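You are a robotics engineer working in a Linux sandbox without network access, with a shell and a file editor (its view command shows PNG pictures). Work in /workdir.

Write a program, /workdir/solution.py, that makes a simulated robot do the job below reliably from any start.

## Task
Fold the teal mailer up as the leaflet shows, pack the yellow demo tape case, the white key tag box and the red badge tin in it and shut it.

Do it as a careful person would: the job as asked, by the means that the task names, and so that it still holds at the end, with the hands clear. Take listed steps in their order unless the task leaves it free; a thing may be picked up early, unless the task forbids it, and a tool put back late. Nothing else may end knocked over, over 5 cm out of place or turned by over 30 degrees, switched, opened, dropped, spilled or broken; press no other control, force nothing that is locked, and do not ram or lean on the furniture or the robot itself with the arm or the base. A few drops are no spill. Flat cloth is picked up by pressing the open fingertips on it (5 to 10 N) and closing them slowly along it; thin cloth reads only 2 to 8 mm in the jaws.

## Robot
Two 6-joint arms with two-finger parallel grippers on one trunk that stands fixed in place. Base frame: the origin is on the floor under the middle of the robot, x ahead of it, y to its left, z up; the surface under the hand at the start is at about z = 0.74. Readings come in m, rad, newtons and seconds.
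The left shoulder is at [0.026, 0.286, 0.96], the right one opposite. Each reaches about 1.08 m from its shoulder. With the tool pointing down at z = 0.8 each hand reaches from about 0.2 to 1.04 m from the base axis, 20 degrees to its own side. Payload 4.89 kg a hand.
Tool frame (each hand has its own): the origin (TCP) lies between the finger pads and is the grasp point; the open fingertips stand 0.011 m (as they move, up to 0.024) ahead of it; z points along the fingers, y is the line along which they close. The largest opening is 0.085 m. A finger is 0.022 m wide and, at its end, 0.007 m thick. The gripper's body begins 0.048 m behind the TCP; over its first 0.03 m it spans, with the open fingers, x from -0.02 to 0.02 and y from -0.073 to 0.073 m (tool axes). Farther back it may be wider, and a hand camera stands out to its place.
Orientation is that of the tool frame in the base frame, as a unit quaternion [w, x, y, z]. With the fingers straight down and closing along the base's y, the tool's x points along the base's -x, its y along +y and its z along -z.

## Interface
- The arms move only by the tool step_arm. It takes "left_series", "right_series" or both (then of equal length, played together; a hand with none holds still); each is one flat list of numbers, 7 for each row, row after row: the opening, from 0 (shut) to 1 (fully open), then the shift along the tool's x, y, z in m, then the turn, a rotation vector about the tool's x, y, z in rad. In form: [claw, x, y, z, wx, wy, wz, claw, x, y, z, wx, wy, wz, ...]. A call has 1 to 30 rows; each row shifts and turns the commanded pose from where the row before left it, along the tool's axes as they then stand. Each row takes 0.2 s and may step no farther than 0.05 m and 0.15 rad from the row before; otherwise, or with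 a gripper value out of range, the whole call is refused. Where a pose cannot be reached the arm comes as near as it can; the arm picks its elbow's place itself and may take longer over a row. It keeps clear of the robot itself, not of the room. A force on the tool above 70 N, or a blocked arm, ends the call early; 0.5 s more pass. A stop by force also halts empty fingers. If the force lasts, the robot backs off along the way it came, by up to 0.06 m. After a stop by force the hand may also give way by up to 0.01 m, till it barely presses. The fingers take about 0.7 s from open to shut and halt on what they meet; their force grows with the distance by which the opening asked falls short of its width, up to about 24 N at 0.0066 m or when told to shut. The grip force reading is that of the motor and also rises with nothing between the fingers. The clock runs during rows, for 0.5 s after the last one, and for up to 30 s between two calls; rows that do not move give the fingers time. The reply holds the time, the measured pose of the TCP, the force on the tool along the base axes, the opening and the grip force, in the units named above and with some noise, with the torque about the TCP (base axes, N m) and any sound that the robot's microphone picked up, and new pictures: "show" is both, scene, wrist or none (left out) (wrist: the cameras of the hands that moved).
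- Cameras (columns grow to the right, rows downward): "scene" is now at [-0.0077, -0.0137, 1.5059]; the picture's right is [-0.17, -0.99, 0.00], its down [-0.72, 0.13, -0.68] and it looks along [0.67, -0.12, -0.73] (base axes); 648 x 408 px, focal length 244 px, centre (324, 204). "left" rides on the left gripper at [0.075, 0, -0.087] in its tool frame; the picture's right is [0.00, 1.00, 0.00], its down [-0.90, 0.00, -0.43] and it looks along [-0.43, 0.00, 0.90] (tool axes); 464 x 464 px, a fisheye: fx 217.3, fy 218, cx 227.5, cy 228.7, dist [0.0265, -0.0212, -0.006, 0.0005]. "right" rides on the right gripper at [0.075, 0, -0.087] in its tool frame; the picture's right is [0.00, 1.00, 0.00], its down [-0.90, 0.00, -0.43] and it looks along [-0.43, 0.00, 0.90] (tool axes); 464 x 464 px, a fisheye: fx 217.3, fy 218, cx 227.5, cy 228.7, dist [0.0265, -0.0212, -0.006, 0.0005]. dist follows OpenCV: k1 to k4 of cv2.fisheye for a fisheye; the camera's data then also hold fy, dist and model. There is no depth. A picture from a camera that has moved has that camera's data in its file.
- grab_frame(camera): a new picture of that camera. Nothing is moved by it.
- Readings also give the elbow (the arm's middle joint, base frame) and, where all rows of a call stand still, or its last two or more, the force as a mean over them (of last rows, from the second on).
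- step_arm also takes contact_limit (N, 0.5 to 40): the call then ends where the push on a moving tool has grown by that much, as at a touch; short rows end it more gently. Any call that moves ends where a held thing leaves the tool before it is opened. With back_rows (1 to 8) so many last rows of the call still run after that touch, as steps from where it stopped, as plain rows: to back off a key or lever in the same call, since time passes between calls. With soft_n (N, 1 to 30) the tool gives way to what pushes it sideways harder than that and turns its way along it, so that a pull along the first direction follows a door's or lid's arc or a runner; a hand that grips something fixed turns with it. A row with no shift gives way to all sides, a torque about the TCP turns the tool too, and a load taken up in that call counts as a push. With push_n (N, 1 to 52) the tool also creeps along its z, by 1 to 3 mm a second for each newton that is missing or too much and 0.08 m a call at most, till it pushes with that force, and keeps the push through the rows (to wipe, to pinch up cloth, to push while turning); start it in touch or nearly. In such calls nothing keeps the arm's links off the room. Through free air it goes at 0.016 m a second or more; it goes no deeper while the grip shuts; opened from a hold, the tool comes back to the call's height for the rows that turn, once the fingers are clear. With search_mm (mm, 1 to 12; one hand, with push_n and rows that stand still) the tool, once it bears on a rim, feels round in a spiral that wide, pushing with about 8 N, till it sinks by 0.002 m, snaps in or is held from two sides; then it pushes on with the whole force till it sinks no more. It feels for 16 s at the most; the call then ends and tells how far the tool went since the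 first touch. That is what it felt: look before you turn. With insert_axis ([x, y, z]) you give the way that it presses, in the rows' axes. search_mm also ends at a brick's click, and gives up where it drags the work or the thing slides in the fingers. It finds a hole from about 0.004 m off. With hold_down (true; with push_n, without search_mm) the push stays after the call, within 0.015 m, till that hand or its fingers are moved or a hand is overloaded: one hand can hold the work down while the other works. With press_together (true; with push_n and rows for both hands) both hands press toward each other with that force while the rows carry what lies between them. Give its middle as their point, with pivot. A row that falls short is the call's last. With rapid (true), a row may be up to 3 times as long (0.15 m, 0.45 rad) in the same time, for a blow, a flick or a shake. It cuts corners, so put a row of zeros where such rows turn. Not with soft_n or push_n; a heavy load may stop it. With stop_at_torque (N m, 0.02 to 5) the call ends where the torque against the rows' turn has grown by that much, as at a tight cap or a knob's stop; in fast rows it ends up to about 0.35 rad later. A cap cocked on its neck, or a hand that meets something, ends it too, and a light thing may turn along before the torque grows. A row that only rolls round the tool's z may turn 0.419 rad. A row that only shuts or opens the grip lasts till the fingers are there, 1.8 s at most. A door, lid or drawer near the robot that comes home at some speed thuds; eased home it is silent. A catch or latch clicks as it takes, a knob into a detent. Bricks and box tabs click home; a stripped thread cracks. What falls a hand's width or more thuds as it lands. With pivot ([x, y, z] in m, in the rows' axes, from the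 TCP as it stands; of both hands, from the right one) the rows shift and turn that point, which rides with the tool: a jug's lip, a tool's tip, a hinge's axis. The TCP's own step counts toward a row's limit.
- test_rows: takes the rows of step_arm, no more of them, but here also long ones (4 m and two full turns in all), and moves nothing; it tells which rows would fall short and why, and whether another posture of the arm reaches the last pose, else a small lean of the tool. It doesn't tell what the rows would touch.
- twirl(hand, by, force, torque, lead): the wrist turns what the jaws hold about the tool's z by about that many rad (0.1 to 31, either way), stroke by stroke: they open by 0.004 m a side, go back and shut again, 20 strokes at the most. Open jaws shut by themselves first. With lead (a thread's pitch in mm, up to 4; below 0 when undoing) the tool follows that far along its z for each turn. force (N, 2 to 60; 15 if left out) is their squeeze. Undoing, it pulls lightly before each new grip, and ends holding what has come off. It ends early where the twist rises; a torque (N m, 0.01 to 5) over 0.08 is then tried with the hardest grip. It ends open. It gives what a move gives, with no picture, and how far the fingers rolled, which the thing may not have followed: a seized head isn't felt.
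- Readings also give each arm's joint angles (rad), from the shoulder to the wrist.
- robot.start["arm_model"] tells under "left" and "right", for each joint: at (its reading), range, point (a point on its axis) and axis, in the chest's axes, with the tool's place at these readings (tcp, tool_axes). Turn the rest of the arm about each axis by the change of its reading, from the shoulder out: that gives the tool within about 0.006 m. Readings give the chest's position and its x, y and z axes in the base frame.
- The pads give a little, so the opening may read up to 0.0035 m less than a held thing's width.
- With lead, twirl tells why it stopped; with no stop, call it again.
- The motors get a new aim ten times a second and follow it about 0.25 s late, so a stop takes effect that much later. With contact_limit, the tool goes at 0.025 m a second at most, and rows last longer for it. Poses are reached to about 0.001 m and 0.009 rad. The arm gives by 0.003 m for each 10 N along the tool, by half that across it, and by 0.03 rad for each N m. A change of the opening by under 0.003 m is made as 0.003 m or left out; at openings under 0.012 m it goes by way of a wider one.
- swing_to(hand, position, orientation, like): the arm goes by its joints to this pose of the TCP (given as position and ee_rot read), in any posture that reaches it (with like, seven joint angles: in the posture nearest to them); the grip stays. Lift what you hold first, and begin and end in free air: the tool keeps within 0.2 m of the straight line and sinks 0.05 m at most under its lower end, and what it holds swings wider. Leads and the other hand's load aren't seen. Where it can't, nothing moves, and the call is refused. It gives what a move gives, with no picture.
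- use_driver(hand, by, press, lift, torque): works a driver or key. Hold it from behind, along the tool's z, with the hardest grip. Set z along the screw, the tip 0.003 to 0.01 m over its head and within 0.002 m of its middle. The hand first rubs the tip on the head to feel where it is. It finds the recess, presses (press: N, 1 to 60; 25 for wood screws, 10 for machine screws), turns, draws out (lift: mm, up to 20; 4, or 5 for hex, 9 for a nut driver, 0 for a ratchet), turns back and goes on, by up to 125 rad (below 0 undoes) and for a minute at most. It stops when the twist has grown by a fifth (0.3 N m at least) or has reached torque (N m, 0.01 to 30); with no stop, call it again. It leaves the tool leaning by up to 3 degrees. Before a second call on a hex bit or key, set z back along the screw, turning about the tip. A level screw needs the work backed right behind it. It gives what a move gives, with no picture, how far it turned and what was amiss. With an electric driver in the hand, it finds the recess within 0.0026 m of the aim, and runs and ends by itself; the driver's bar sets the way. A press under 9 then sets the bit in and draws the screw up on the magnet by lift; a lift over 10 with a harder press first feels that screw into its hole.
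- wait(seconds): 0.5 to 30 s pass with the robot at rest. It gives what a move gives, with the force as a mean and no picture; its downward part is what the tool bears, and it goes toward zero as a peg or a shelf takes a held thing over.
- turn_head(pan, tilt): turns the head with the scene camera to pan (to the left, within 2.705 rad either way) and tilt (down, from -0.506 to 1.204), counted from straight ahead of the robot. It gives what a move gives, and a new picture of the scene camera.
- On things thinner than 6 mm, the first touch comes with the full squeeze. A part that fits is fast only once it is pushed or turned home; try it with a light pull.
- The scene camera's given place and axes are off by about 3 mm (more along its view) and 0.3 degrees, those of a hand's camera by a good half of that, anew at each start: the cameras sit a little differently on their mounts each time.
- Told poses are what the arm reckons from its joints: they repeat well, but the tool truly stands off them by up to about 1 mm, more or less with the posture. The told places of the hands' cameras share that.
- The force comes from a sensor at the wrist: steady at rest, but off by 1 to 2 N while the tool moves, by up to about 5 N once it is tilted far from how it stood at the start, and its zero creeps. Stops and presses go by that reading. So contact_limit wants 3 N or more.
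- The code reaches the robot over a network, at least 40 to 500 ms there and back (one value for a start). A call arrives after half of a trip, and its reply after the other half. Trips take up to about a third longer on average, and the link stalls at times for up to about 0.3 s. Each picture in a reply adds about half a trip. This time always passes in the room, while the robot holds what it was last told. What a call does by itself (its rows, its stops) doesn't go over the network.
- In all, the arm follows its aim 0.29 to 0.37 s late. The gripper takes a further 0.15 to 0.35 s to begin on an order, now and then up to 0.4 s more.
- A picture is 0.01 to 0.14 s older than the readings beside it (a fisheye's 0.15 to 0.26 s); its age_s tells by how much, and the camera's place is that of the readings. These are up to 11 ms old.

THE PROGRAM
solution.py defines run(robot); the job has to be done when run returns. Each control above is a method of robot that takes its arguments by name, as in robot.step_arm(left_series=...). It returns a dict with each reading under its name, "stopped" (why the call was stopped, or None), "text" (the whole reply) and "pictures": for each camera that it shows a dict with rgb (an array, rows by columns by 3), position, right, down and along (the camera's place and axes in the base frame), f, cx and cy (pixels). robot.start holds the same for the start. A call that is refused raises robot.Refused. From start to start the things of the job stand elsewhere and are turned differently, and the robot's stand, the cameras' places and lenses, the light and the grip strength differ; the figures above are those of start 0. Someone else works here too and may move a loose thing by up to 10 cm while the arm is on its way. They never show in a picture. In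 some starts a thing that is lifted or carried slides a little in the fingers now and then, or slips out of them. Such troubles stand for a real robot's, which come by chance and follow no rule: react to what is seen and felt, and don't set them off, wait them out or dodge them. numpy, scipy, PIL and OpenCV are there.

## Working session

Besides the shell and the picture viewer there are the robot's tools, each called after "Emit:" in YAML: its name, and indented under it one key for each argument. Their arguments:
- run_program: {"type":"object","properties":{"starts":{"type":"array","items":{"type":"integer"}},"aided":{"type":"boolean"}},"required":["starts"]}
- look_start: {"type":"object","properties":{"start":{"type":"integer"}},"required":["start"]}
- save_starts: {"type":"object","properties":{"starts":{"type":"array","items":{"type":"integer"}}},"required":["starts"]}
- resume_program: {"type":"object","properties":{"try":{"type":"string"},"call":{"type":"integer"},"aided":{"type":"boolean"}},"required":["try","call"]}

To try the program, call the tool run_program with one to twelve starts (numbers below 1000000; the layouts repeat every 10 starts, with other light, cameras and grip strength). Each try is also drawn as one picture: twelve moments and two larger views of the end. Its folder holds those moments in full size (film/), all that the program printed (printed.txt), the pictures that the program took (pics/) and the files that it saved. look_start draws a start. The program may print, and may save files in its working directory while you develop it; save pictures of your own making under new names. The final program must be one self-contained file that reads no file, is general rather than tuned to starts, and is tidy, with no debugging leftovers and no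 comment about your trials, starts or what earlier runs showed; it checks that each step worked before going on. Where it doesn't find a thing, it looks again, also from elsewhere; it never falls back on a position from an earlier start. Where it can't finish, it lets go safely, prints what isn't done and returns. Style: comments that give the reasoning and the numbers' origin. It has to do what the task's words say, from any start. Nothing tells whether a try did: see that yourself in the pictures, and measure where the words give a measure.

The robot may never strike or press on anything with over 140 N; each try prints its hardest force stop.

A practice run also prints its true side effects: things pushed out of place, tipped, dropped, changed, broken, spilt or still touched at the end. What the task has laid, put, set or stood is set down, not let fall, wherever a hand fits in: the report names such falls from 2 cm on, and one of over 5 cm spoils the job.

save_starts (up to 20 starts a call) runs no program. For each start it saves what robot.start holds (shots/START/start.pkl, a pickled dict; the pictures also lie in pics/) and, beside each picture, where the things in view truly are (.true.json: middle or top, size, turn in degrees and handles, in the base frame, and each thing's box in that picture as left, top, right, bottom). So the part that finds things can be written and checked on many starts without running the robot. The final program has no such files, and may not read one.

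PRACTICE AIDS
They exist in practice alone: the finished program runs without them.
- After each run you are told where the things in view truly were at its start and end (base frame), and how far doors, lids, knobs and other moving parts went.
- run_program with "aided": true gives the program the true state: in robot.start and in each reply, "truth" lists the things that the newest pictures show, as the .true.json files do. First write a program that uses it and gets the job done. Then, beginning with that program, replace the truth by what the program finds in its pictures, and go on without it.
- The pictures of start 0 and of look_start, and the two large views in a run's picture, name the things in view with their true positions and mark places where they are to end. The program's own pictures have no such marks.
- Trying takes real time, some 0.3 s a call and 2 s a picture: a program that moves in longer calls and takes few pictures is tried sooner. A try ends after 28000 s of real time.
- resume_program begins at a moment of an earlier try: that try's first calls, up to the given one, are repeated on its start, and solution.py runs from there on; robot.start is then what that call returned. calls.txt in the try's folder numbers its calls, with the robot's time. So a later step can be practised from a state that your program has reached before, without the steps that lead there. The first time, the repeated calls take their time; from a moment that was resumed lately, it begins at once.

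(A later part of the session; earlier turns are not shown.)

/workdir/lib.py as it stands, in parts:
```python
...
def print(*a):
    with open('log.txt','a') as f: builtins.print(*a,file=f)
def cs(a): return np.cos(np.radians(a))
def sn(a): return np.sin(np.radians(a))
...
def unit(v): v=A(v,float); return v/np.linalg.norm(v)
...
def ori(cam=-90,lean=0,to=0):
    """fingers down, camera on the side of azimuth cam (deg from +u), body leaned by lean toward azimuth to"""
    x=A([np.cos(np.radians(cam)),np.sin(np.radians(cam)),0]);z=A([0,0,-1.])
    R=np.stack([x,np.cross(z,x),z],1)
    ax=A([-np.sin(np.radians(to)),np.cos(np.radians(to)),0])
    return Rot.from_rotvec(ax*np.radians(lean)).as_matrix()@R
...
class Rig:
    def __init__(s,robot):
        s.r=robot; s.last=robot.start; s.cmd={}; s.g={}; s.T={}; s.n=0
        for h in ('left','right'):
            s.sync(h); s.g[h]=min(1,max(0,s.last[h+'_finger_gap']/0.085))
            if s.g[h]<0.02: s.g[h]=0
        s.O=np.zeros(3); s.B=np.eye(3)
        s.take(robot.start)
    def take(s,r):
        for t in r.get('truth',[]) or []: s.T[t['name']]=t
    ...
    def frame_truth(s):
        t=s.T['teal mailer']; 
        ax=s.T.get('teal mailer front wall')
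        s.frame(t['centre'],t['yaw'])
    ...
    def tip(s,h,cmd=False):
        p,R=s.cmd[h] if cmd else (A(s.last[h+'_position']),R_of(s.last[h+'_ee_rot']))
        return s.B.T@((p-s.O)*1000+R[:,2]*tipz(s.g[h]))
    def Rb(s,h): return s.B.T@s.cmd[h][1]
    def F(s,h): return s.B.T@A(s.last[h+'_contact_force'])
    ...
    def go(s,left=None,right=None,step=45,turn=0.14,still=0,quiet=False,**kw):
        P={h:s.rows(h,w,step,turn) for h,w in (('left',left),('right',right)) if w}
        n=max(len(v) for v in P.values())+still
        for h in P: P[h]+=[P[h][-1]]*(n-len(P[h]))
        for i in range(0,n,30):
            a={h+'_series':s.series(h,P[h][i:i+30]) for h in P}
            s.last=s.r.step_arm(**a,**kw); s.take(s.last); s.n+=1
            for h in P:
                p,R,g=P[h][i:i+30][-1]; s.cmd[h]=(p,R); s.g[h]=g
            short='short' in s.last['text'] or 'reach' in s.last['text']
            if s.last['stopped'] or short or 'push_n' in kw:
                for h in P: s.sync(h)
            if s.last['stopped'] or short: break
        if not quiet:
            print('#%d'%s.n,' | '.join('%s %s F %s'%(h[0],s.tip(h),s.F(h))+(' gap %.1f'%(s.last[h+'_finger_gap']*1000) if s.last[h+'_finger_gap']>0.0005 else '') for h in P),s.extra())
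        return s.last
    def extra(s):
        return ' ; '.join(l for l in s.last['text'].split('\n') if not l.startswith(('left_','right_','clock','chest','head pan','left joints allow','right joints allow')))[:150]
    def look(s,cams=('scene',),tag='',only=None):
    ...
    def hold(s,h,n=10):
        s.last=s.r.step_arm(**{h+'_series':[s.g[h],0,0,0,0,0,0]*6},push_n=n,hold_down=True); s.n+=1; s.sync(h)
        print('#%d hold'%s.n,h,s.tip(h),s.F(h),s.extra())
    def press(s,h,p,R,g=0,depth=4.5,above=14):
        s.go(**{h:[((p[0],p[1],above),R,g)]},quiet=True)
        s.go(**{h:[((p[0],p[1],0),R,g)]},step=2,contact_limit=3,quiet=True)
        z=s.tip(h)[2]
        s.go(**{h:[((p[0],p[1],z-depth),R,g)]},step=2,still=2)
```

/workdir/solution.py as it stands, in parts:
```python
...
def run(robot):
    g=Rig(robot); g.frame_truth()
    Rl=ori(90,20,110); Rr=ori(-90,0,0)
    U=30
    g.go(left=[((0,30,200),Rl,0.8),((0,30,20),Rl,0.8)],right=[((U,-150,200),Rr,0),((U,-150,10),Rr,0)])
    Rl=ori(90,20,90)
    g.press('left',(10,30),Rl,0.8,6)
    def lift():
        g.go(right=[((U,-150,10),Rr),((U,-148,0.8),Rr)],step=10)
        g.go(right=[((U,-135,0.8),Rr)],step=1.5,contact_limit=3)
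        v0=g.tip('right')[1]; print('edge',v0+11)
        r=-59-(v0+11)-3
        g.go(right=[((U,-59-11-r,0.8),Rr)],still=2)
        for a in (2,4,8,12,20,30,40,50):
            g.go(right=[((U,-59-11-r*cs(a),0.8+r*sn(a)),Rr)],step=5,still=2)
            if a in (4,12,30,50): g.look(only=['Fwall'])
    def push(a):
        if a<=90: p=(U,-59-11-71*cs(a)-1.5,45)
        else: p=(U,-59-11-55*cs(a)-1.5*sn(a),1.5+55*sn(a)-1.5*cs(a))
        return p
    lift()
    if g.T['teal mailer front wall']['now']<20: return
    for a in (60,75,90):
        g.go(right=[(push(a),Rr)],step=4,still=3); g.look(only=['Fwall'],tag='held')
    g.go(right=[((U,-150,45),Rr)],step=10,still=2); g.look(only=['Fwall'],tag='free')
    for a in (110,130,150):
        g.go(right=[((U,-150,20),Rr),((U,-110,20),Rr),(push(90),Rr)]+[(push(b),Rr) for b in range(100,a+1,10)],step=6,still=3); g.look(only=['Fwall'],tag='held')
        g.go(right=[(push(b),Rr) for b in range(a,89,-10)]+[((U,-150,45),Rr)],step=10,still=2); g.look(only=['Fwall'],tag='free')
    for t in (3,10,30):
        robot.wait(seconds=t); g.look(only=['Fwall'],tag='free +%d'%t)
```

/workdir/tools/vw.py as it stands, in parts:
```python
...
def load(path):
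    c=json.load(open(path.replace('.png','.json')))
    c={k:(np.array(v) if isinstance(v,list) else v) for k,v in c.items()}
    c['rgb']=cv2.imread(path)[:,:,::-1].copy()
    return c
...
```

```bash
cd /workdir; cat $(ls -d runs/* | tail -1)/log.txt
```

```text
#1 l [-26.4  23.  201.4] F [-1.1 -0.5 -1.1] gap 68.5 | r [  30.  -149.9    9.8] F [-0.1 -0.1  1.2] left hand out of reach, approached as far as the arm can: row 20 (row 20: joint 6 at its end (1 is at the shoulder); short by 0.007 m and 0.052 rad)
#4 l [-23.2  25.4 163.2] F [-1.4  0.   0.1] gap 68.5 left hand out of reach, approached as far as the arm can: row 3 (row 3: joint 6 at its end (1 is at the shoulder); short by 0.004 m and 0.035 rad)
#5 r [  30.4 -148.4    1.3] F [0.5 0.3 0.4] 
#6 r [  30.2 -135.3    0.6] F [0.  0.  0.5] 
edge -124.25064508958292
#7 r [  30.  -132.2    0.6] F [ 0.5 -0.5  0.8] 
#8 r [  30.  -132.6    2.6] F [-0.2 -0.1 -0.1] 
#9 r [  29.8 -132.4    5.7] F [ 0.1  0.4 -0.1] 
   #10  Fwall -0, box [-0.3  8.2  2. ] yaw -106.0 tilt 0
#11 r [  30.1 -132.4    9.8] F [0.3 0.5 0.1] 
#12 r [  29.6 -131.6   13.6] F [0.1 0.1 0.2] 
   #13  Fwall -0, box [-0.3  8.2  2. ] yaw -106.0 tilt 0
#14 r [  29.9 -128.6   22.1] F [ 0.3 -0.1  0.1] 
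#15 r [  29.5 -124.3   32.6] F [0.4 0.1 0.2] 
   #16  Fwall -0, box [-0.3  8.2  2. ] yaw -106.0 tilt 0
#17 r [  30.  -118.3   41.2] F [ 0.5 -0.2 -0.1] 
#18 r [  29.7 -111.    48.4] F [-0.1  0.2  0.5] 
   #19  Fwall -0, box [-0.3  8.2  2. ] yaw -106.0 tilt 0
```

```bash
cd /workdir
cat > kin.py <<'EOF'
import numpy as np, pickle
from scipy.spatial.transform import Rotation as Rot
A=np.array
def rod(a,t):
    K=A([[0,-a[2],a[1]],[a[2],0,-a[0]],[-a[1],a[0],0]])
    return np.eye(3)+np.sin(t)*K+(1-np.cos(t))*K@K
class Arm:
    def __init__(s,m):
        k=[0,1,3,4,5,6]
        s.at=A(m['at'])[k]; s.rg=A(m['range'])[k]; s.pt=A(m['point'])[k]+[0,0,0.96]; s.ax=A(m['axis'])[k]
        s.ax/=np.linalg.norm(s.ax,axis=1)[:,None]
        s.tcp=A(m['tcp'])+[0,0,0.96]; s.R=A(m['tool_axes']).T
    def fk(s,q):
        R=np.eye(3);t=np.zeros(3);P=[];X=[]
        for i in range(6):
            P.append(R@s.pt[i]+t);X.append(R@s.ax[i])
            Ri=rod(s.ax[i],q[i]-s.at[i])
            t=t+R@(s.pt[i]-Ri@s.pt[i]);R=R@Ri
        return R@s.tcp+t,R@s.R,A(P),A(X)
    def ik(s,p,R,q):
        q=A(q,float)
        for _ in range(40):
            p0,R0,P,X=s.fk(q)
            e=np.r_[p-p0,0.2*Rot.from_matrix(R@R0.T).as_rotvec()]
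            if np.linalg.norm(e)<1e-4: return q,True
            J=np.vstack([np.cross(X,p0-P).T,0.2*X.T])
            dq=J.T@np.linalg.solve(J@J.T+1e-5*np.eye(6),e)
            q=np.clip(q+dq*min(1,0.3/np.abs(dq).max()),s.rg[:,0],s.rg[:,1])
        return q,False
class Fake:
    """dry run: follows the rows kinematically and reports what is out of reach"""
    def __init__(s,start,truth=None):
        import json
        s.start=pickle.load(open(f'/workdir/shots/{start}/start.pkl','rb'))
        T={}
        for c in ('scene','left','right'):
            for t in json.load(open(f'/workdir/shots/{start}/pics/000_{c}.true.json'))['things']: T[t['name']]=t
        s.start['truth']=list(T.values())
        s.arm={h:Arm(s.start['arm_model'][h]) for h in ('left','right')}
        s.q={h:s.arm[h].at.copy() for h in s.arm}
        s.pose={h:s.arm[h].fk(s.q[h])[:2] for h in s.arm}
        s.g={h:1. for h in s.arm}; s.n=0; s.hist=[]
    def reply(s):
        r=dict(s.start); r['stopped']=None; r['text']=''
        for h in s.arm:
            p,R=s.pose[h]; q=Rot.from_matrix(R).as_quat()
            r[h+'_position']=list(p); r[h+'_ee_rot']=[q[3],*q[:3]]; r[h+'_finger_gap']=s.g[h]*0.085
            r[h+'_joint angles']=list(np.insert(s.q[h],2,0))
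        return r
    def step_arm(s,left_series=None,right_series=None,**kw):
        s.n+=1
        S={h:A(v).reshape(-1,7) for h,v in (('left',left_series),('right',right_series)) if v}
        bad={}
        for i in range(len(next(iter(S.values())))):
            for h,v in S.items():
                row=v[i]; p,R=s.pose[h]
                assert np.linalg.norm(row[1:4])<=0.05 and np.linalg.norm(row[4:])<=0.15,(s.n,row)
                s.pose[h]=(p+R@row[1:4],R@Rot.from_rotvec(row[4:]).as_matrix()); s.g[h]=row[0]
                s.q[h],ok=s.arm[h].ik(*s.pose[h],s.q[h])
                if not ok or s.q[h][2]<0.2 or abs(np.sin(s.q[h][4]))<0.2: bad.setdefault(h,(i,ok,np.round(s.q[h],2).tolist()))
            s.hist.append((s.n,i,{h:(s.q[h].copy(),*s.pose[h],s.g[h]) for h in s.arm}))
        if bad: print('call',s.n,'REACH',bad)
        return s.reply()
    def grab_frame(s,camera): s.n+=1; return s.reply()
    def wait(s,seconds): s.n+=1; return s.reply()
EOF
cat > dry.py <<'EOF'
import sys,os; sys.path.insert(0,'/workdir')
import kin, solution
os.makedirs('/tmp/dry',exist_ok=True); os.chdir('/tmp/dry')
for s in sys.argv[1:]:
    if os.path.exists('log.txt'): os.remove('log.txt')
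    print('dry',s); solution.run(kin.Fake(int(s)))
EOF
python3 - <<'EOF'
s=open('lib.py').read()
s=s.replace("        return s.last\n    def extra","        if short: raise RuntimeError(s.extra())\n        return s.last\n    def extra")
open('lib.py','w').write(s)
s=open('solution.py').read()
s=s.replace("Rl=ori(90,20,110)","Rl=ori(180,25,135)").replace("Rl=ori(90,20,90)","pass").replace("Rl,0.8","Rl,0").replace("(10,30)","(15,35)").replace("U=30","U=25").replace("ori(-90,0,0)","ori(-90,0,0)")
s=s.replace("if g.T['teal mailer front wall']['now']<20: return","if g.T['teal mailer front wall']['now']<20 and 'Fake' not in str(robot): return")
open('solution.py','w').write(s)
EOF
python3 dry.py 8 6
```

```text
dry 8
dry 6Traceback (most recent call last):
  File "/workdir/dry.py", line 6, in <module>
    print('dry',s); solution.run(kin.Fake(int(s)))
                    ~~~~~~~~~~~~^^^^^^^^^^^^^^^^^^
  File "/workdir/solution.py", line 24, in run
    if g.T['teal mailer front wall']['now']<20 and 'Fake' not in str(robot): return
       ~~~^^^^^^^^^^^^^^^^^^^^^^^^^^
KeyError: 'teal mailer front wall'
```

Emit:
run_program:
  starts: [8]
  aided: true

```text
start 8: the program ran to its end; ended at 27 s after 19 calls; force stops 0; side effects: tape mailer is still touched; picture: runs/007_start8/film.png
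truly, at the start (base frame, m): teal mailer middle [0.663, -0.054, 0.741], turned -106.0 degrees; yellow demo tape case middle [0.79, 0.275, 0.783], turned -90.0 degrees; teal mailer inside top [0.667, -0.055, 0.743], turned -106.0 degrees; white key tag box middle [0.599, 0.318, 0.757], turned -57.0 degrees; red badge tin middle [0.71, 0.275, 0.758], turned -90.0 degrees; teal mailer right front ear middle [0.541, -0.139, 0.741], turned to -0.0 degrees (shut 90.0, open 0.0); yellow patch plug middle [0.812, 0.378, 0.754], turned -90.0 degrees; order board middle [0.7, 0.275, 0.744], turned -90.0 degrees; green patch plug middle [0.812, 0.418, 0.754], turned -90.0 degrees; red patch plug middle [0.812, 0.458, 0.754], turned -90.0 degrees; teal mailer right outer wall middle [0.627, -0.178, 0.741], turned to -0.0 degrees (shut 90.0, open 0.0); teal mailer front wall middle [0.573, -0.027, 0.741], turned to 0.0 degrees (shut 90.0, open 0.0); teal mailer right wall top middle [0.617, -0.215, 0.741], turned to 0.0 degrees (shut 90.0, open 0.0); blue patch plug middle [0.812, 0.498, 0.754], turned -90.0 degrees; teal mailer right inner wall middle [0.606, -0.252, 0.741], turned to 0.0 degrees (shut 90.0, open 0.0); orange patch plug middle [0.812, 0.538, 0.754], turned -90.0 degrees
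truly, at the end (base frame, m): teal mailer middle [0.666, -0.055, 0.741], turned -106.0 degrees; yellow demo tape case middle [0.79, 0.275, 0.783], turned -90.0 degrees; teal mailer inside top [0.67, -0.056, 0.743], turned -106.0 degrees; white key tag box middle [0.599, 0.318, 0.757], turned -57.0 degrees; red badge tin middle [0.71, 0.275, 0.758], turned -90.0 degrees; teal mailer back wall middle [0.757, -0.08, 0.741], turned to 0.0 degrees (shut 90.0, open 0.0); teal mailer front wall middle [0.576, -0.029, 0.742], turned to 0.7 degrees (shut 90.0, open 0.0); teal mailer right front ear middle [0.545, -0.141, 0.742], turned to 0.0 degrees (shut 90.0, open 0.0); teal mailer right back ear middle [0.724, -0.192, 0.742], turned to 0.0 degrees (shut 90.0, open 0.0); teal mailer right outer wall middle [0.631, -0.179, 0.741], turned to 0.0 degrees (shut 90.0, open 0.0); teal mailer left back ear middle [0.788, 0.032, 0.742], turned to 0.0 degrees (shut 90.0, open 0.0); teal mailer left outer wall middle [0.702, 0.07, 0.741], turned to 0.0 degrees (shut 90.0, open 0.0); teal mailer lid middle [0.847, -0.106, 0.741], turned to -0.0 degrees (shut 90.0, open 0.0); teal mailer left front ear middle [0.609, 0.083, 0.742], turned to 0.0 degrees (shut 90.0, open 0.0); teal mailer right wall top middle [0.62, -0.216, 0.742], turned to -0.0 degrees (shut 90.0, open 0.0); teal mailer right lid wing middle [0.817, -0.21, 0.741], turned to 0.0 degrees (shut 90.0, open 0.0)
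truly, parts that move: teal mailer right front ear turns from 90 (shut) to 0 (open) degrees: -0 at the start, -0 to -0 on the way, 0 at the end; teal mailer right outer wall turns from 90 (shut) to 0 (open) degrees: -0 at the start, -0 to -0 on the way, 0 at the end; teal mailer front wall turns from 90 (shut) to 0 (open) degrees: 0 at the start, 0 to 0.7 on the way, 0.7 at the end; teal mailer right wall top turns from 90 (shut) to 0 (open) degrees: 0 at the start, 0 to 0 on the way, -0 at the end; teal mailer right inner wall turns from 90 (shut) to 0 (open) degrees: 0 at the start, 0 to 0 on the way, 0 at the end; teal mailer back wall turns from 90 (shut) to 0 (open) degrees: -0 at the start, -0 to -0 on the way, 0 at the end; teal mailer left back ear turns from 90 (shut) to 0 (open) degrees: 0 at the start, 0 to 0 on the way, 0 at the end; teal mailer left outer wall turns from 90 (shut) to 0 (open) degrees: -0 at the start, -0 to -0 on the way, 0 at the end
```

```bash
cd /workdir; cat $(ls -d runs/* | tail -1)/log.txt
```

```text
#1 l [ 0.3 29.8 20.3] F [-1.2 -0.2 -0.1] | r [  24.5 -150.    10.2] F [0.1 0.5 1. ] 
#4 l [15.2 35.2  5.9] F [-0.8 -3.7  8.4] 
#5 r [  24.9 -147.8    1. ] F [0.5 0.  1.1] 
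#6 r [  24.8 -139.7    1.4] F [0.5 0.  0. ] stopped in row 8 (right hand): the force on the tool changed by as much as was asked; the commanded pose now lies on the row's line, as far along as t
edge -128.71295775328787
#7 r [  24.8 -137.4    0.4] F [ 0.3 -1.7  0.2] 
#8 r [  24.9 -137.5    2.7] F [ 0.5 -0.5  0.2] 
#9 r [  24.9 -137.5    4.7] F [0.2 0.6 0.4] 
   #10  Fwall 1, box [0.1 3.2 1. ] yaw -106.0 tilt 0
#11 r [  24.5 -136.5    8.9] F [-0.4 -0.4 -0.1] 
#12 r [  25.2 -135.2   14.2] F [ 0.6 -0.2  0.3] 
   #13  Fwall 1, box [0.1 3.2 1. ] yaw -106.0 tilt 0
#14 r [  24.2 -132.8   23.2] F [0.6 0.2 0.1] 
#15 r [  24.6 -128.4   33.8] F [-0.1 -0.4 -0.3] 
   #16  Fwall 1, box [0.1 3.2 1. ] yaw -106.0 tilt 0
#17 r [  24.7 -121.8   43.4] F [ 0.4 -0.7  0. ] 
#18 r [  24.8 -113.1   50.8] F [ 0.1 -0.2  0.2] 
   #19  Fwall 1, box [0.1 3.2 1. ] yaw -106.0 tilt 0
```

```bash
cd /workdir; python3 - <<'EOF'
s=open('lib.py').read()
i=s.index("    def press(")
s=s[:i]+'''    def push(s,h,d,n,limit=12,k=3.0):
        """move along d until the push reaches n newtons"""
        d=unit(d); went=0
        for _ in range(12):
            f=-s.F(h)@d
            if f>n-1 or went>=limit or s.fake: break
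            x=min(3.5,max(1.0,(n-f)/k)); went+=x
            s.go(**{h:[(s.tip(h,1)+d*x,s.Rb(h))]},still=2,quiet=True)
        print('#%d push'%s.n,h,'went %.1f'%went,s.tip(h),s.F(h))
    def press(s,h,p,R,g=0,n=18,above=16):
        s.go(**{h:[((p[0],p[1],above),R,g)]},quiet=True)
        s.go(**{h:[((p[0],p[1],0),R,g)]},step=2,contact_limit=4,quiet=True)
        s.push(h,(0,0,-1),n)
'''
s=s.replace("s.O=np.zeros(3);","s.fake='Fake' in str(robot); s.O=np.zeros(3);")
s=s.replace("        s.take(robot.start)","        s.take(robot.start)\n    def ang(s,n): return s.T.get('teal mailer '+n,{}).get('now',90) if not s.fake else 90")
open('lib.py','w').write(s)
EOF
cat > solution.py <<'EOF'
import sys; sys.path.insert(0,'/workdir')
from lib import *
def run(robot):
    g=Rig(robot); g.frame_truth()
    Rl=ori(180,25,135); Rr=ori(-90,0,0)
    U=25
    g.go(left=[((0,30,200),Rl,0),((0,30,20),Rl,0)],right=[((U,-150,200),Rr,0),((U,-150,10),Rr,0)])
    g.press('left',(15,35),Rl,0,20)
    def lift():
        g.go(right=[((U,-150,10),Rr),((U,-148,0.6),Rr)],step=10)
        g.go(right=[((U,-135,0.6),Rr)],step=1.5,contact_limit=3)
        g.push('right',(0,1,0),9)
        print(g.F('left'),g.tip('left'))
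        p=g.tip('right',1); p[2]=0.6
        for a in (2,4,8,12,20,30,40,50):
            g.go(right=[(p+[0,71*(1-cs(a)),71*sn(a)],Rr)],step=5,still=2)
            if a in (4,12,30,50): g.look(only=['Fwall'])
        g.frame_truth()
    def push(a):
        if a<=90: p=(U,-59-11-71*cs(a)-1.5,45)
        else: p=(U,-59-11-55*cs(a)-1.5*sn(a),1.5+55*sn(a)-1.5*cs(a))
        return p
    lift()
    if g.ang('front wall')<20: return
    for a in (60,75,90):
        g.go(right=[(push(a),Rr)],step=4,still=3); g.look(only=['Fwall'],tag='held')
    g.go(right=[((U,-150,45),Rr)],step=10,still=2); g.look(only=['Fwall'],tag='free')
    for a in (110,130,150):
        g.go(right=[((U,-150,20),Rr),((U,-110,20),Rr),(push(90),Rr)]+[(push(b),Rr) for b in range(100,a+1,10)],step=6,still=3); g.look(only=['Fwall'],tag='held')
        g.go(right=[(push(b),Rr) for b in range(a,89,-10)]+[((U,-150,45),Rr)],step=10,still=2); g.look(only=['Fwall'],tag='free')
    for t in (3,10,30):
        robot.wait(seconds=t); g.look(only=['Fwall'],tag='free +%d'%t)
EOF
python3 dry.py 8
```

```text
dry 8
```

Emit:
run_program:
  starts: [8]
  aided: true

```text
start 8: the program ran to its end; ended at 37 s after 27 calls; force stops 0; side effects: tape mailer is still touched; picture: runs/008_start8/film.png
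truly, at the start (base frame, m): teal mailer middle [0.663, -0.054, 0.741], turned -106.0 degrees; yellow demo tape case middle [0.79, 0.275, 0.783], turned -90.0 degrees; teal mailer inside top [0.667, -0.055, 0.743], turned -106.0 degrees; white key tag box middle [0.599, 0.318, 0.757], turned -57.0 degrees; red badge tin middle [0.71, 0.275, 0.758], turned -90.0 degrees; teal mailer right front ear middle [0.541, -0.139, 0.741], turned to -0.0 degrees (shut 90.0, open 0.0); yellow patch plug middle [0.812, 0.378, 0.754], turned -90.0 degrees; order board middle [0.7, 0.275, 0.744], turned -90.0 degrees; green patch plug middle [0.812, 0.418, 0.754], turned -90.0 degrees; red patch plug middle [0.812, 0.458, 0.754], turned -90.0 degrees; teal mailer right outer wall middle [0.627, -0.178, 0.741], turned to -0.0 degrees (shut 90.0, open 0.0); teal mailer front wall middle [0.573, -0.027, 0.741], turned to 0.0 degrees (shut 90.0, open 0.0); teal mailer right wall top middle [0.617, -0.215, 0.741], turned to 0.0 degrees (shut 90.0, open 0.0); blue patch plug middle [0.812, 0.498, 0.754], turned -90.0 degrees; teal mailer right inner wall middle [0.606, -0.252, 0.741], turned to 0.0 degrees (shut 90.0, open 0.0); orange patch plug middle [0.812, 0.538, 0.754], turned -90.0 degrees
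truly, at the end (base frame, m): teal mailer middle [0.676, -0.057, 0.741], turned -106.0 degrees; yellow demo tape case middle [0.79, 0.275, 0.783], turned -90.0 degrees; teal mailer inside top [0.68, -0.058, 0.743], turned -106.0 degrees; white key tag box middle [0.599, 0.318, 0.757], turned -57.0 degrees; red badge tin middle [0.71, 0.275, 0.758], turned -90.0 degrees; teal mailer back wall middle [0.767, -0.083, 0.741], turned to 0.0 degrees (shut 90.0, open 0.0); teal mailer front wall middle [0.585, -0.032, 0.742], turned to 0.5 degrees (shut 90.0, open 0.0); teal mailer right front ear middle [0.555, -0.144, 0.742], turned to 0.0 degrees (shut 90.0, open 0.0); teal mailer right outer wall middle [0.641, -0.181, 0.742], turned to 0.0 degrees (shut 90.0, open 0.0); teal mailer right back ear middle [0.734, -0.194, 0.742], turned to 0.0 degrees (shut 90.0, open 0.0); teal mailer left back ear middle [0.797, 0.03, 0.742], turned to 0.0 degrees (shut 90.0, open 0.0); teal mailer left outer wall middle [0.711, 0.067, 0.742], turned to 0.0 degrees (shut 90.0, open 0.0); teal mailer lid middle [0.856, -0.107, 0.741], turned to -0.0 degrees (shut 90.0, open 0.0); teal mailer left front ear middle [0.617, 0.08, 0.742], turned to 0.0 degrees (shut 90.0, open 0.0); teal mailer right wall top middle [0.631, -0.219, 0.742], turned to -0.0 degrees (shut 90.0, open 0.0); teal mailer left wall top middle [0.721, 0.105, 0.742], turned to -0.0 degrees (shut 90.0, open 0.0)
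truly, parts that move: teal mailer right front ear turns from 90 (shut) to 0 (open) degrees: -0 at the start, -0 to -0 on the way, 0 at the end; teal mailer right outer wall turns from 90 (shut) to 0 (open) degrees: -0 at the start, -0 to -0 on the way, 0 at the end; teal mailer front wall turns from 90 (shut) to 0 (open) degrees: 0 at the start, 0 to 3.9 on the way, 0.5 at the end; teal mailer right wall top turns from 90 (shut) to 0 (open) degrees: 0 at the start, 0 to 0 on the way, -0 at the end; teal mailer right inner wall turns from 90 (shut) to 0 (open) degrees: 0 at the start, 0 to 0 on the way, 0 at the end; teal mailer back wall turns from 90 (shut) to 0 (open) degrees: -0 at the start, -0 to 0.8 on the way, 0 at the end; teal mailer left back ear turns from 90 (shut) to 0 (open) degrees: 0 at the start, 0 to 0 on the way, 0 at the end; teal mailer left outer wall turns from 90 (shut) to 0 (open) degrees: -0 at the start, -0 to -0 on the way, 0 at the end
```

```bash
cd /workdir; cat $(ls -d runs/* | tail -1)/log.txt
```

```text
#1 l [ 0.3 29.8 20.3] F [-1.2 -0.2 -0.1] | r [  24.5 -150.    10.2] F [0.1 0.5 1. ] 
#7 push left went 10.6 [14.6 34.8  5.6] [-1.7 -6.4 20.5]
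#8 r [  25.  -148.     1.3] F [ 0.3 -0.1  0.8] 
#9 r [  25.1 -140.5    1.1] F [0.2 0.9 0.8] stopped in row 8 (right hand): the force on the tool changed by as much as was asked; the commanded pose now lies on the row's line, as far along as t
#15 push right went 13.1 [  25.  -127.7    0.9] [ 1.3 -2.8 -0.2]
[-1.5  1.6  2.1] [14.4 35.8  6.2]
#16 r [  24.8 -127.7    2.1] F [ 1.3 -2.4 -0.7] 
#17 r [  24.7 -127.5    4.7] F [ 0.7 -2.4 -1.2] 
   #18  Fwall 3, box [-0.7 13.3  2. ] yaw -106.0 tilt 0
#19 r [  24.5 -127.3    9.2] F [ 0.3 -2.  -0.6] 
#20 r [  24.7 -125.    14.9] F [ 0.6 -0.2 -0.8] 
   #21  Fwall 0, box [-0.7 13.3  1. ] yaw -106.0 tilt 0
#22 r [  24.8 -122.9   24.8] F [-0.2  0.  -0.1] 
#23 r [  25.1 -117.1   35.6] F [0.4 0.  0.1] 
   #24  Fwall 0, box [-0.7 13.3  1. ] yaw -106.0 tilt 0
#25 r [  25.  -110.4   46.1] F [-0.   0.5  0. ] 
#26 r [  24.3 -101.4   55. ] F [-0.1  0.3 -0.5] 
   #27  Fwall 0, box [-0.7 13.3  1. ] yaw -106.0 tilt 0
```

```bash
cd /workdir; python3 - <<'EOF'
s=open('lib.py').read()
s=s.replace("push_n=n,hold_down=True)","push_n=n,hold_down=True,insert_axis=[float(x) for x in s.cmd[h][1].T@A([0,0,-1.])])")
s=s.replace("        s.push(h,(0,0,-1),n)\n","        s.hold(h,n)\n")
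open('lib.py','w').write(s)
EOF
sed -i 's/Rl,0,20)/Rl,0,25)/' solution.py; python3 dry.py 8
```

```text
dry 8
```

Emit:
run_program:
  starts: [8]
  aided: true

```text
start 8: the program ran to its end; ended at 31 s after 22 calls; force stops 0; side effects: tape mailer is still touched; picture: runs/009_start8/film.png
truly, at the start (base frame, m): teal mailer middle [0.663, -0.054, 0.741], turned -106.0 degrees; yellow demo tape case middle [0.79, 0.275, 0.783], turned -90.0 degrees; teal mailer inside top [0.667, -0.055, 0.743], turned -106.0 degrees; white key tag box middle [0.599, 0.318, 0.757], turned -57.0 degrees; red badge tin middle [0.71, 0.275, 0.758], turned -90.0 degrees; teal mailer right front ear middle [0.541, -0.139, 0.741], turned to -0.0 degrees (shut 90.0, open 0.0); yellow patch plug middle [0.812, 0.378, 0.754], turned -90.0 degrees; order board middle [0.7, 0.275, 0.744], turned -90.0 degrees; green patch plug middle [0.812, 0.418, 0.754], turned -90.0 degrees; red patch plug middle [0.812, 0.458, 0.754], turned -90.0 degrees; teal mailer right outer wall middle [0.627, -0.178, 0.741], turned to -0.0 degrees (shut 90.0, open 0.0); teal mailer front wall middle [0.573, -0.027, 0.741], turned to 0.0 degrees (shut 90.0, open 0.0); teal mailer right wall top middle [0.617, -0.215, 0.741], turned to 0.0 degrees (shut 90.0, open 0.0); blue patch plug middle [0.812, 0.498, 0.754], turned -90.0 degrees; teal mailer right inner wall middle [0.606, -0.252, 0.741], turned to 0.0 degrees (shut 90.0, open 0.0); orange patch plug middle [0.812, 0.538, 0.754], turned -90.0 degrees
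truly, at the end (base frame, m): teal mailer middle [0.666, -0.054, 0.741], turned -106.0 degrees; yellow demo tape case middle [0.79, 0.275, 0.783], turned -90.0 degrees; teal mailer inside top [0.67, -0.056, 0.743], turned -106.0 degrees; white key tag box middle [0.599, 0.318, 0.757], turned -57.0 degrees; red badge tin middle [0.71, 0.275, 0.758], turned -90.0 degrees; teal mailer back wall middle [0.757, -0.081, 0.741], turned to 0.0 degrees (shut 90.0, open 0.0); teal mailer front wall middle [0.576, -0.028, 0.742], turned to 0.0 degrees (shut 90.0, open 0.0); teal mailer right front ear middle [0.545, -0.141, 0.742], turned to 0.0 degrees (shut 90.0, open 0.0); teal mailer right back ear middle [0.724, -0.192, 0.742], turned to 0.0 degrees (shut 90.0, open 0.0); teal mailer right outer wall middle [0.631, -0.178, 0.742], turned to 0.1 degrees (shut 90.0, open 0.0); teal mailer left back ear middle [0.788, 0.032, 0.742], turned to 0.0 degrees (shut 90.0, open 0.0); teal mailer left outer wall middle [0.702, 0.07, 0.742], turned to 0.1 degrees (shut 90.0, open 0.0); teal mailer lid middle [0.846, -0.106, 0.741], turned to -0.0 degrees (shut 90.0, open 0.0); teal mailer left front ear middle [0.609, 0.083, 0.742], turned to 0.0 degrees (shut 90.0, open 0.0); teal mailer right wall top middle [0.62, -0.216, 0.742], turned to -0.0 degrees (shut 90.0, open 0.0); teal mailer right lid wing middle [0.816, -0.211, 0.742], turned to 0.0 degrees (shut 90.0, open 0.0)
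truly, parts that move: teal mailer right front ear turns from 90 (shut) to 0 (open) degrees: -0 at the start, -0 to -0 on the way, 0 at the end; teal mailer right outer wall turns from 90 (shut) to 0 (open) degrees: -0 at the start, -0 to 0.1 on the way, 0.1 at the end; teal mailer front wall turns from 90 (shut) to 0 (open) degrees: 0 at the start, 0 to 10.7 on the way, 0 at the end; teal mailer right wall top turns from 90 (shut) to 0 (open) degrees: 0 at the start, 0 to 0 on the way, -0 at the end; teal mailer right inner wall turns from 90 (shut) to 0 (open) degrees: 0 at the start, 0 to 0 on the way, 0 at the end; teal mailer back wall turns from 90 (shut) to 0 (open) degrees: -0 at the start, -0 to -0 on the way, 0 at the end; teal mailer left back ear turns from 90 (shut) to 0 (open) degrees: 0 at the start, 0 to 0 on the way, 0 at the end; teal mailer left outer wall turns from 90 (shut) to 0 (open) degrees: -0 at the start, -0 to 0.1 on the way, 0.1 at the end
```

```bash
cd /workdir; cat $(ls -d runs/* | tail -1)/log.txt
```

```text
#1 l [ 0.3 29.8 20.3] F [-1.2 -0.2 -0.1] | r [  24.5 -150.    10.2] F [0.1 0.5 1. ] 
#4 hold left [14.5 34.8  5.5] [-2.1 -8.6 26. ] 
#5 r [  25.  -148.6    1.3] F [0.1 0.5 1.5] 
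#6 r [  24.8 -140.3    1.4] F [ 1.1 -1.7  0. ] stopped in row 8 (right hand): the force on the tool changed by as much as was asked; the commanded pose now lies on the row's line, as far along as t
#10 push right went 5.7 [  24.7 -138.     1. ] [ 0.4 -9.8  1.4]
[-2.  -1.4 24.5] [14.7 37.1  5.3]
#11 r [  24.9 -137.8    1.9] F [ 0.4 -8.3 -0.2] 
#12 r [  24.9 -137.5    4.8] F [ 0.5 -7.9 -0.5] 
   #13  Fwall 3, box [-0.8  2.9  1. ] yaw -106.0 tilt 0
#14 r [  25.  -137.     9.6] F [ 1.4 -8.1 -0.6] 
#15 r [  24.9 -136.2   14.1] F [ 1.  -7.6 -1. ] 
   #16  Fwall 11, box [-0.8  2.9  1. ] yaw -106.0 tilt 0
#17 r [  24.9 -130.7   24.5] F [-0.2 -0.4  0. ] 
#18 r [  25.1 -125.7   35.7] F [0.2 0.3 0.3] 
   #19  Fwall 0, box [-0.8  2.9  1. ] yaw -106.0 tilt 0
#20 r [  24.9 -118.8   46.2] F [-0.   0.7  0.7] 
#21 r [  25.  -110.1   54.7] F [ 0.1 -0.4  0.6] 
   #22  Fwall 0, box [-0.8  2.9  1. ] yaw -106.0 tilt 0
```

```bash
cd /workdir; cat > solution.py <<'EOF'
import sys; sys.path.insert(0,'/workdir')
from lib import *
def run(robot):
    g=Rig(robot); g.frame_truth()
    Rl=ori(180,25,135); Rr=ori(-90,0,0)
    U=25
    g.go(left=[((0,30,200),Rl,0),((0,30,20),Rl,0)],right=[((U,-150,200),Rr,0),((U,-150,10),Rr,0)])
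    g.press('left',(15,20),Rl,0,35)
    def lift():
        g.go(right=[((U,-150,10),Rr),((U,-148,0.2),Rr)],step=10)
        g.go(right=[((U,-135,0.2),Rr)],step=1.5,contact_limit=4)
        g.push('right',(0,1,0),16,limit=16)
        print(g.F('left'),g.tip('left'))
        p=g.tip('right'); d=np.linalg.norm(g.tip('right',1)-p); print('d',d); p[2]=0.2
        def at(a): return p+[0,71-(71-d)*cs(a),(71-d)*sn(a)]
        for a in (10,20,30,40,50):
            g.go(right=[(at(a-5),Rr),(at(a),Rr)],step=5,still=2)
            g.look(only=['Fwall'])
        g.frame_truth()
    def push(a):
        if a<=90: p=(U,-59-11-71*cs(a)-1.5,45)
        else: p=(U,-59-11-55*cs(a)-1.5*sn(a),1.5+55*sn(a)-1.5*cs(a))
        return p
    lift()
    if g.ang('front wall')<20: return
    for a in (60,75,90):
        g.go(right=[(push(a),Rr)],step=4,still=3); g.look(only=['Fwall'],tag='held')
    g.go(right=[((U,-150,45),Rr)],step=10,still=2); g.look(only=['Fwall'],tag='free')
    for a in (110,130,150):
        g.go(right=[((U,-150,20),Rr),((U,-110,20),Rr),(push(90),Rr)]+[(push(b),Rr) for b in range(100,a+1,10)],step=6,still=3); g.look(only=['Fwall'],tag='held')
        g.go(right=[(push(b),Rr) for b in range(a,89,-10)]+[((U,-150,45),Rr)],step=10,still=2); g.look(only=['Fwall'],tag='free')
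    for t in (3,10,30):
        robot.wait(seconds=t); g.look(only=['Fwall'],tag='free +%d'%t)
EOF
python3 dry.py 8
```

```text
dry 8
```

Emit:
run_program:
  starts: [8]
  aided: true

```text
start 8: the program ran to its end; ended at 123 s after 49 calls; force stops 0; side effects: tape mailer is still touched; picture: runs/010_start8/film.png
truly, at the start (base frame, m): teal mailer middle [0.663, -0.054, 0.741], turned -106.0 degrees; yellow demo tape case middle [0.79, 0.275, 0.783], turned -90.0 degrees; teal mailer inside top [0.667, -0.055, 0.743], turned -106.0 degrees; white key tag box middle [0.599, 0.318, 0.757], turned -57.0 degrees; red badge tin middle [0.71, 0.275, 0.758], turned -90.0 degrees; teal mailer right front ear middle [0.541, -0.139, 0.741], turned to -0.0 degrees (shut 90.0, open 0.0); yellow patch plug middle [0.812, 0.378, 0.754], turned -90.0 degrees; order board middle [0.7, 0.275, 0.744], turned -90.0 degrees; green patch plug middle [0.812, 0.418, 0.754], turned -90.0 degrees; red patch plug middle [0.812, 0.458, 0.754], turned -90.0 degrees; teal mailer right outer wall middle [0.627, -0.178, 0.741], turned to -0.0 degrees (shut 90.0, open 0.0); teal mailer front wall middle [0.573, -0.027, 0.741], turned to 0.0 degrees (shut 90.0, open 0.0); teal mailer right wall top middle [0.617, -0.215, 0.741], turned to 0.0 degrees (shut 90.0, open 0.0); blue patch plug middle [0.812, 0.498, 0.754], turned -90.0 degrees; teal mailer right inner wall middle [0.606, -0.252, 0.741], turned to 0.0 degrees (shut 90.0, open 0.0); orange patch plug middle [0.812, 0.538, 0.754], turned -90.0 degrees
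truly, at the end (base frame, m): teal mailer middle [0.668, -0.055, 0.741], turned -106.0 degrees; yellow demo tape case middle [0.79, 0.275, 0.783], turned -90.0 degrees; teal mailer inside top [0.672, -0.056, 0.743], turned -106.0 degrees; white key tag box middle [0.599, 0.318, 0.757], turned -57.0 degrees; red badge tin middle [0.71, 0.275, 0.758], turned -90.0 degrees; teal mailer back wall middle [0.76, -0.081, 0.741], turned to 0.0 degrees (shut 90.0, open 0.0); teal mailer front wall middle [0.606, -0.037, 0.776], turned to 80.8 degrees (shut 90.0, open 0.0); teal mailer right outer wall middle [0.633, -0.179, 0.742], turned to 0.1 degrees (shut 90.0, open 0.0); teal mailer right front ear middle [0.571, -0.148, 0.774], turned to -9.6 degrees (shut 90.0, open 0.0); teal mailer right back ear middle [0.726, -0.192, 0.742], turned to 0.1 degrees (shut 90.0, open 0.0); teal mailer left outer wall middle [0.704, 0.069, 0.742], turned to 0.1 degrees (shut 90.0, open 0.0); teal mailer left back ear middle [0.79, 0.032, 0.742], turned to 0.0 degrees (shut 90.0, open 0.0); teal mailer left front ear middle [0.634, 0.076, 0.774], turned to -9.6 degrees (shut 90.0, open 0.0); teal mailer right wall top middle [0.623, -0.216, 0.742], turned to -0.0 degrees (shut 90.0, open 0.0); teal mailer lid middle [0.849, -0.106, 0.742], turned to -0.0 degrees (shut 90.0, open 0.0); teal mailer left wall top middle [0.714, 0.107, 0.742], turned to -0.0 degrees (shut 90.0, open 0.0)
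truly, parts that move: teal mailer right front ear turns from 90 (shut) to 0 (open) degrees: -0 at the start, -26.5 to -0 on the way, -9.6 at the end; teal mailer right outer wall turns from 90 (shut) to 0 (open) degrees: -0 at the start, -0 to 0.2 on the way, 0.1 at the end; teal mailer front wall turns from 90 (shut) to 0 (open) degrees: 0 at the start, 0 to 146.5 on the way, 80.8 at the end; teal mailer right wall top turns from 90 (shut) to 0 (open) degrees: 0 at the start, 0 to 0 on the way, -0 at the end; teal mailer right inner wall turns from 90 (shut) to 0 (open) degrees: 0 at the start, 0 to 0 on the way, 0 at the end; teal mailer back wall turns from 90 (shut) to 0 (open) degrees: -0 at the start, -0 to -0 on the way, 0 at the end; teal mailer left back ear turns from 90 (shut) to 0 (open) degrees: 0 at the start, 0 to 0 on the way, 0 at the end; teal mailer left outer wall turns from 90 (shut) to 0 (open) degrees: -0 at the start, -0 to 0.3 on the way, 0.1 at the end
```

```bash
cd /workdir; cat $(ls -d runs/* | tail -1)/log.txt
```

```text
#1 l [ 0.3 29.8 20.3] F [-1.2 -0.2 -0.1] | r [  24.5 -150.    10.2] F [0.1 0.5 1. ] 
#4 hold left [14.9 20.   5.4] [ -2.  -10.5  34.1] 
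#5 r [  24.4 -148.5    1.1] F [0.5 0.  0.8] 
#6 r [  24.8 -140.4    0.6] F [ 0.9 -1.6  0.7] stopped in row 9 (right hand): the force on the tool changed by as much as was asked; the commanded pose now lies on the row's line, as far along as t
#11 push right went 10.0 [  25.1 -136.     0.7] [  2.1 -16.1   2.6]
[-1.7  1.1 34.1] [14.6 24.1  5.3]
d 5.526621482849768
#12 r [  25.4 -135.1   10.5] F [ -0.2 -13.3   0.1] 
   #13  Fwall 8, box [-0.4  5.1  1. ] yaw -106.0 tilt 0
#14 r [  25.4 -132.7   21.2] F [  0.5 -15.6  -0.5] 
   #15  Fwall 17, box [-0.4  5.1  1. ] yaw -106.0 tilt 0
#16 r [  25.4 -127.3   33.6] F [  2.7 -16.3   3.8] 
   #17  Fwall 28, box [-0.4  5.1  1. ] yaw -106.0 tilt 0
#18 r [  25.  -120.4   44.7] F [  2.  -15.6   8.2] 
   #19  Fwall 38, box [-0.4  5.1  1. ] yaw -106.0 tilt 0
#20 r [  25.2 -111.4   54. ] F [  2.8 -14.4  11.4] 
   #21  Fwall 49, box [-0.4  5.1  1. ] yaw -106.0 tilt 0
#22 r [  25.6 -115.7   54.3] F [  8.3 -27.   27.7] 
   #23 held Fwall 50, box [0. 0. 1.] yaw -106.0 tilt 0
#24 r [ 25.2 -94.   66.5] F [ 13.2 -22.8  52.2] 
   #25 held Fwall 70, box [-0.3  1.   1. ] yaw -106.0 tilt 0
#26 r [ 25.2 -65.9  71. ] F [12.7 -1.4 53.6] 
   #27 held Fwall 93, box [-0.3  1.   1. ] yaw -106.0 tilt 0
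#28 r [  25.2 -150.    44.8] F [-0.4  1.1  0.1] 
   #29 free Fwall 40, box [-0.3  1.   1. ] yaw -106.0 tilt 0
#30 r [ 24.8 -53.8  53.5] F [-0. -4.  0.] 
   #31 held Fwall 108, box [-0.3  1.   1. ] yaw -106.0 tilt 0
#32 r [  24.5 -149.8   44.2] F [0.1 0.5 0.2] 
   #33 free Fwall 56, box [-0.3  1.   1. ] yaw -106.0 tilt 0
#35 r [ 24.6 -35.9  44.4] F [ 0.5 -2.2  2.6] 
   #36 held Fwall 130, box [-0.3  1.   1. ] yaw -106.0 tilt 0
#37 r [  25.  -149.2   43.8] F [0.  0.6 0.5] 
   #38 free Fwall 70, box [-0.3  1.   1. ] yaw -106.0 tilt 0
#40 r [ 24.6 -25.   32.1] F [  3.9 -13.9   9.3] 
   #41 held Fwall 146, box [-0.3  1.   1. ] yaw -106.0 tilt 0
#42 r [  24.6 -149.2   43. ] F [1.  0.7 0.5] 
   #43 free Fwall 81, box [-0.3  1.   1. ] yaw -106.0 tilt 0
   #44 free +3 Fwall 81, box [-0.3  1.   1. ] yaw -106.0 tilt 0
   #45 free +10 Fwall 81, box [-0.3  1.   1. ] yaw -106.0 tilt 0
   #46 free +30 Fwall 81, box [0. 0. 1.] yaw -106.0 tilt 0
```

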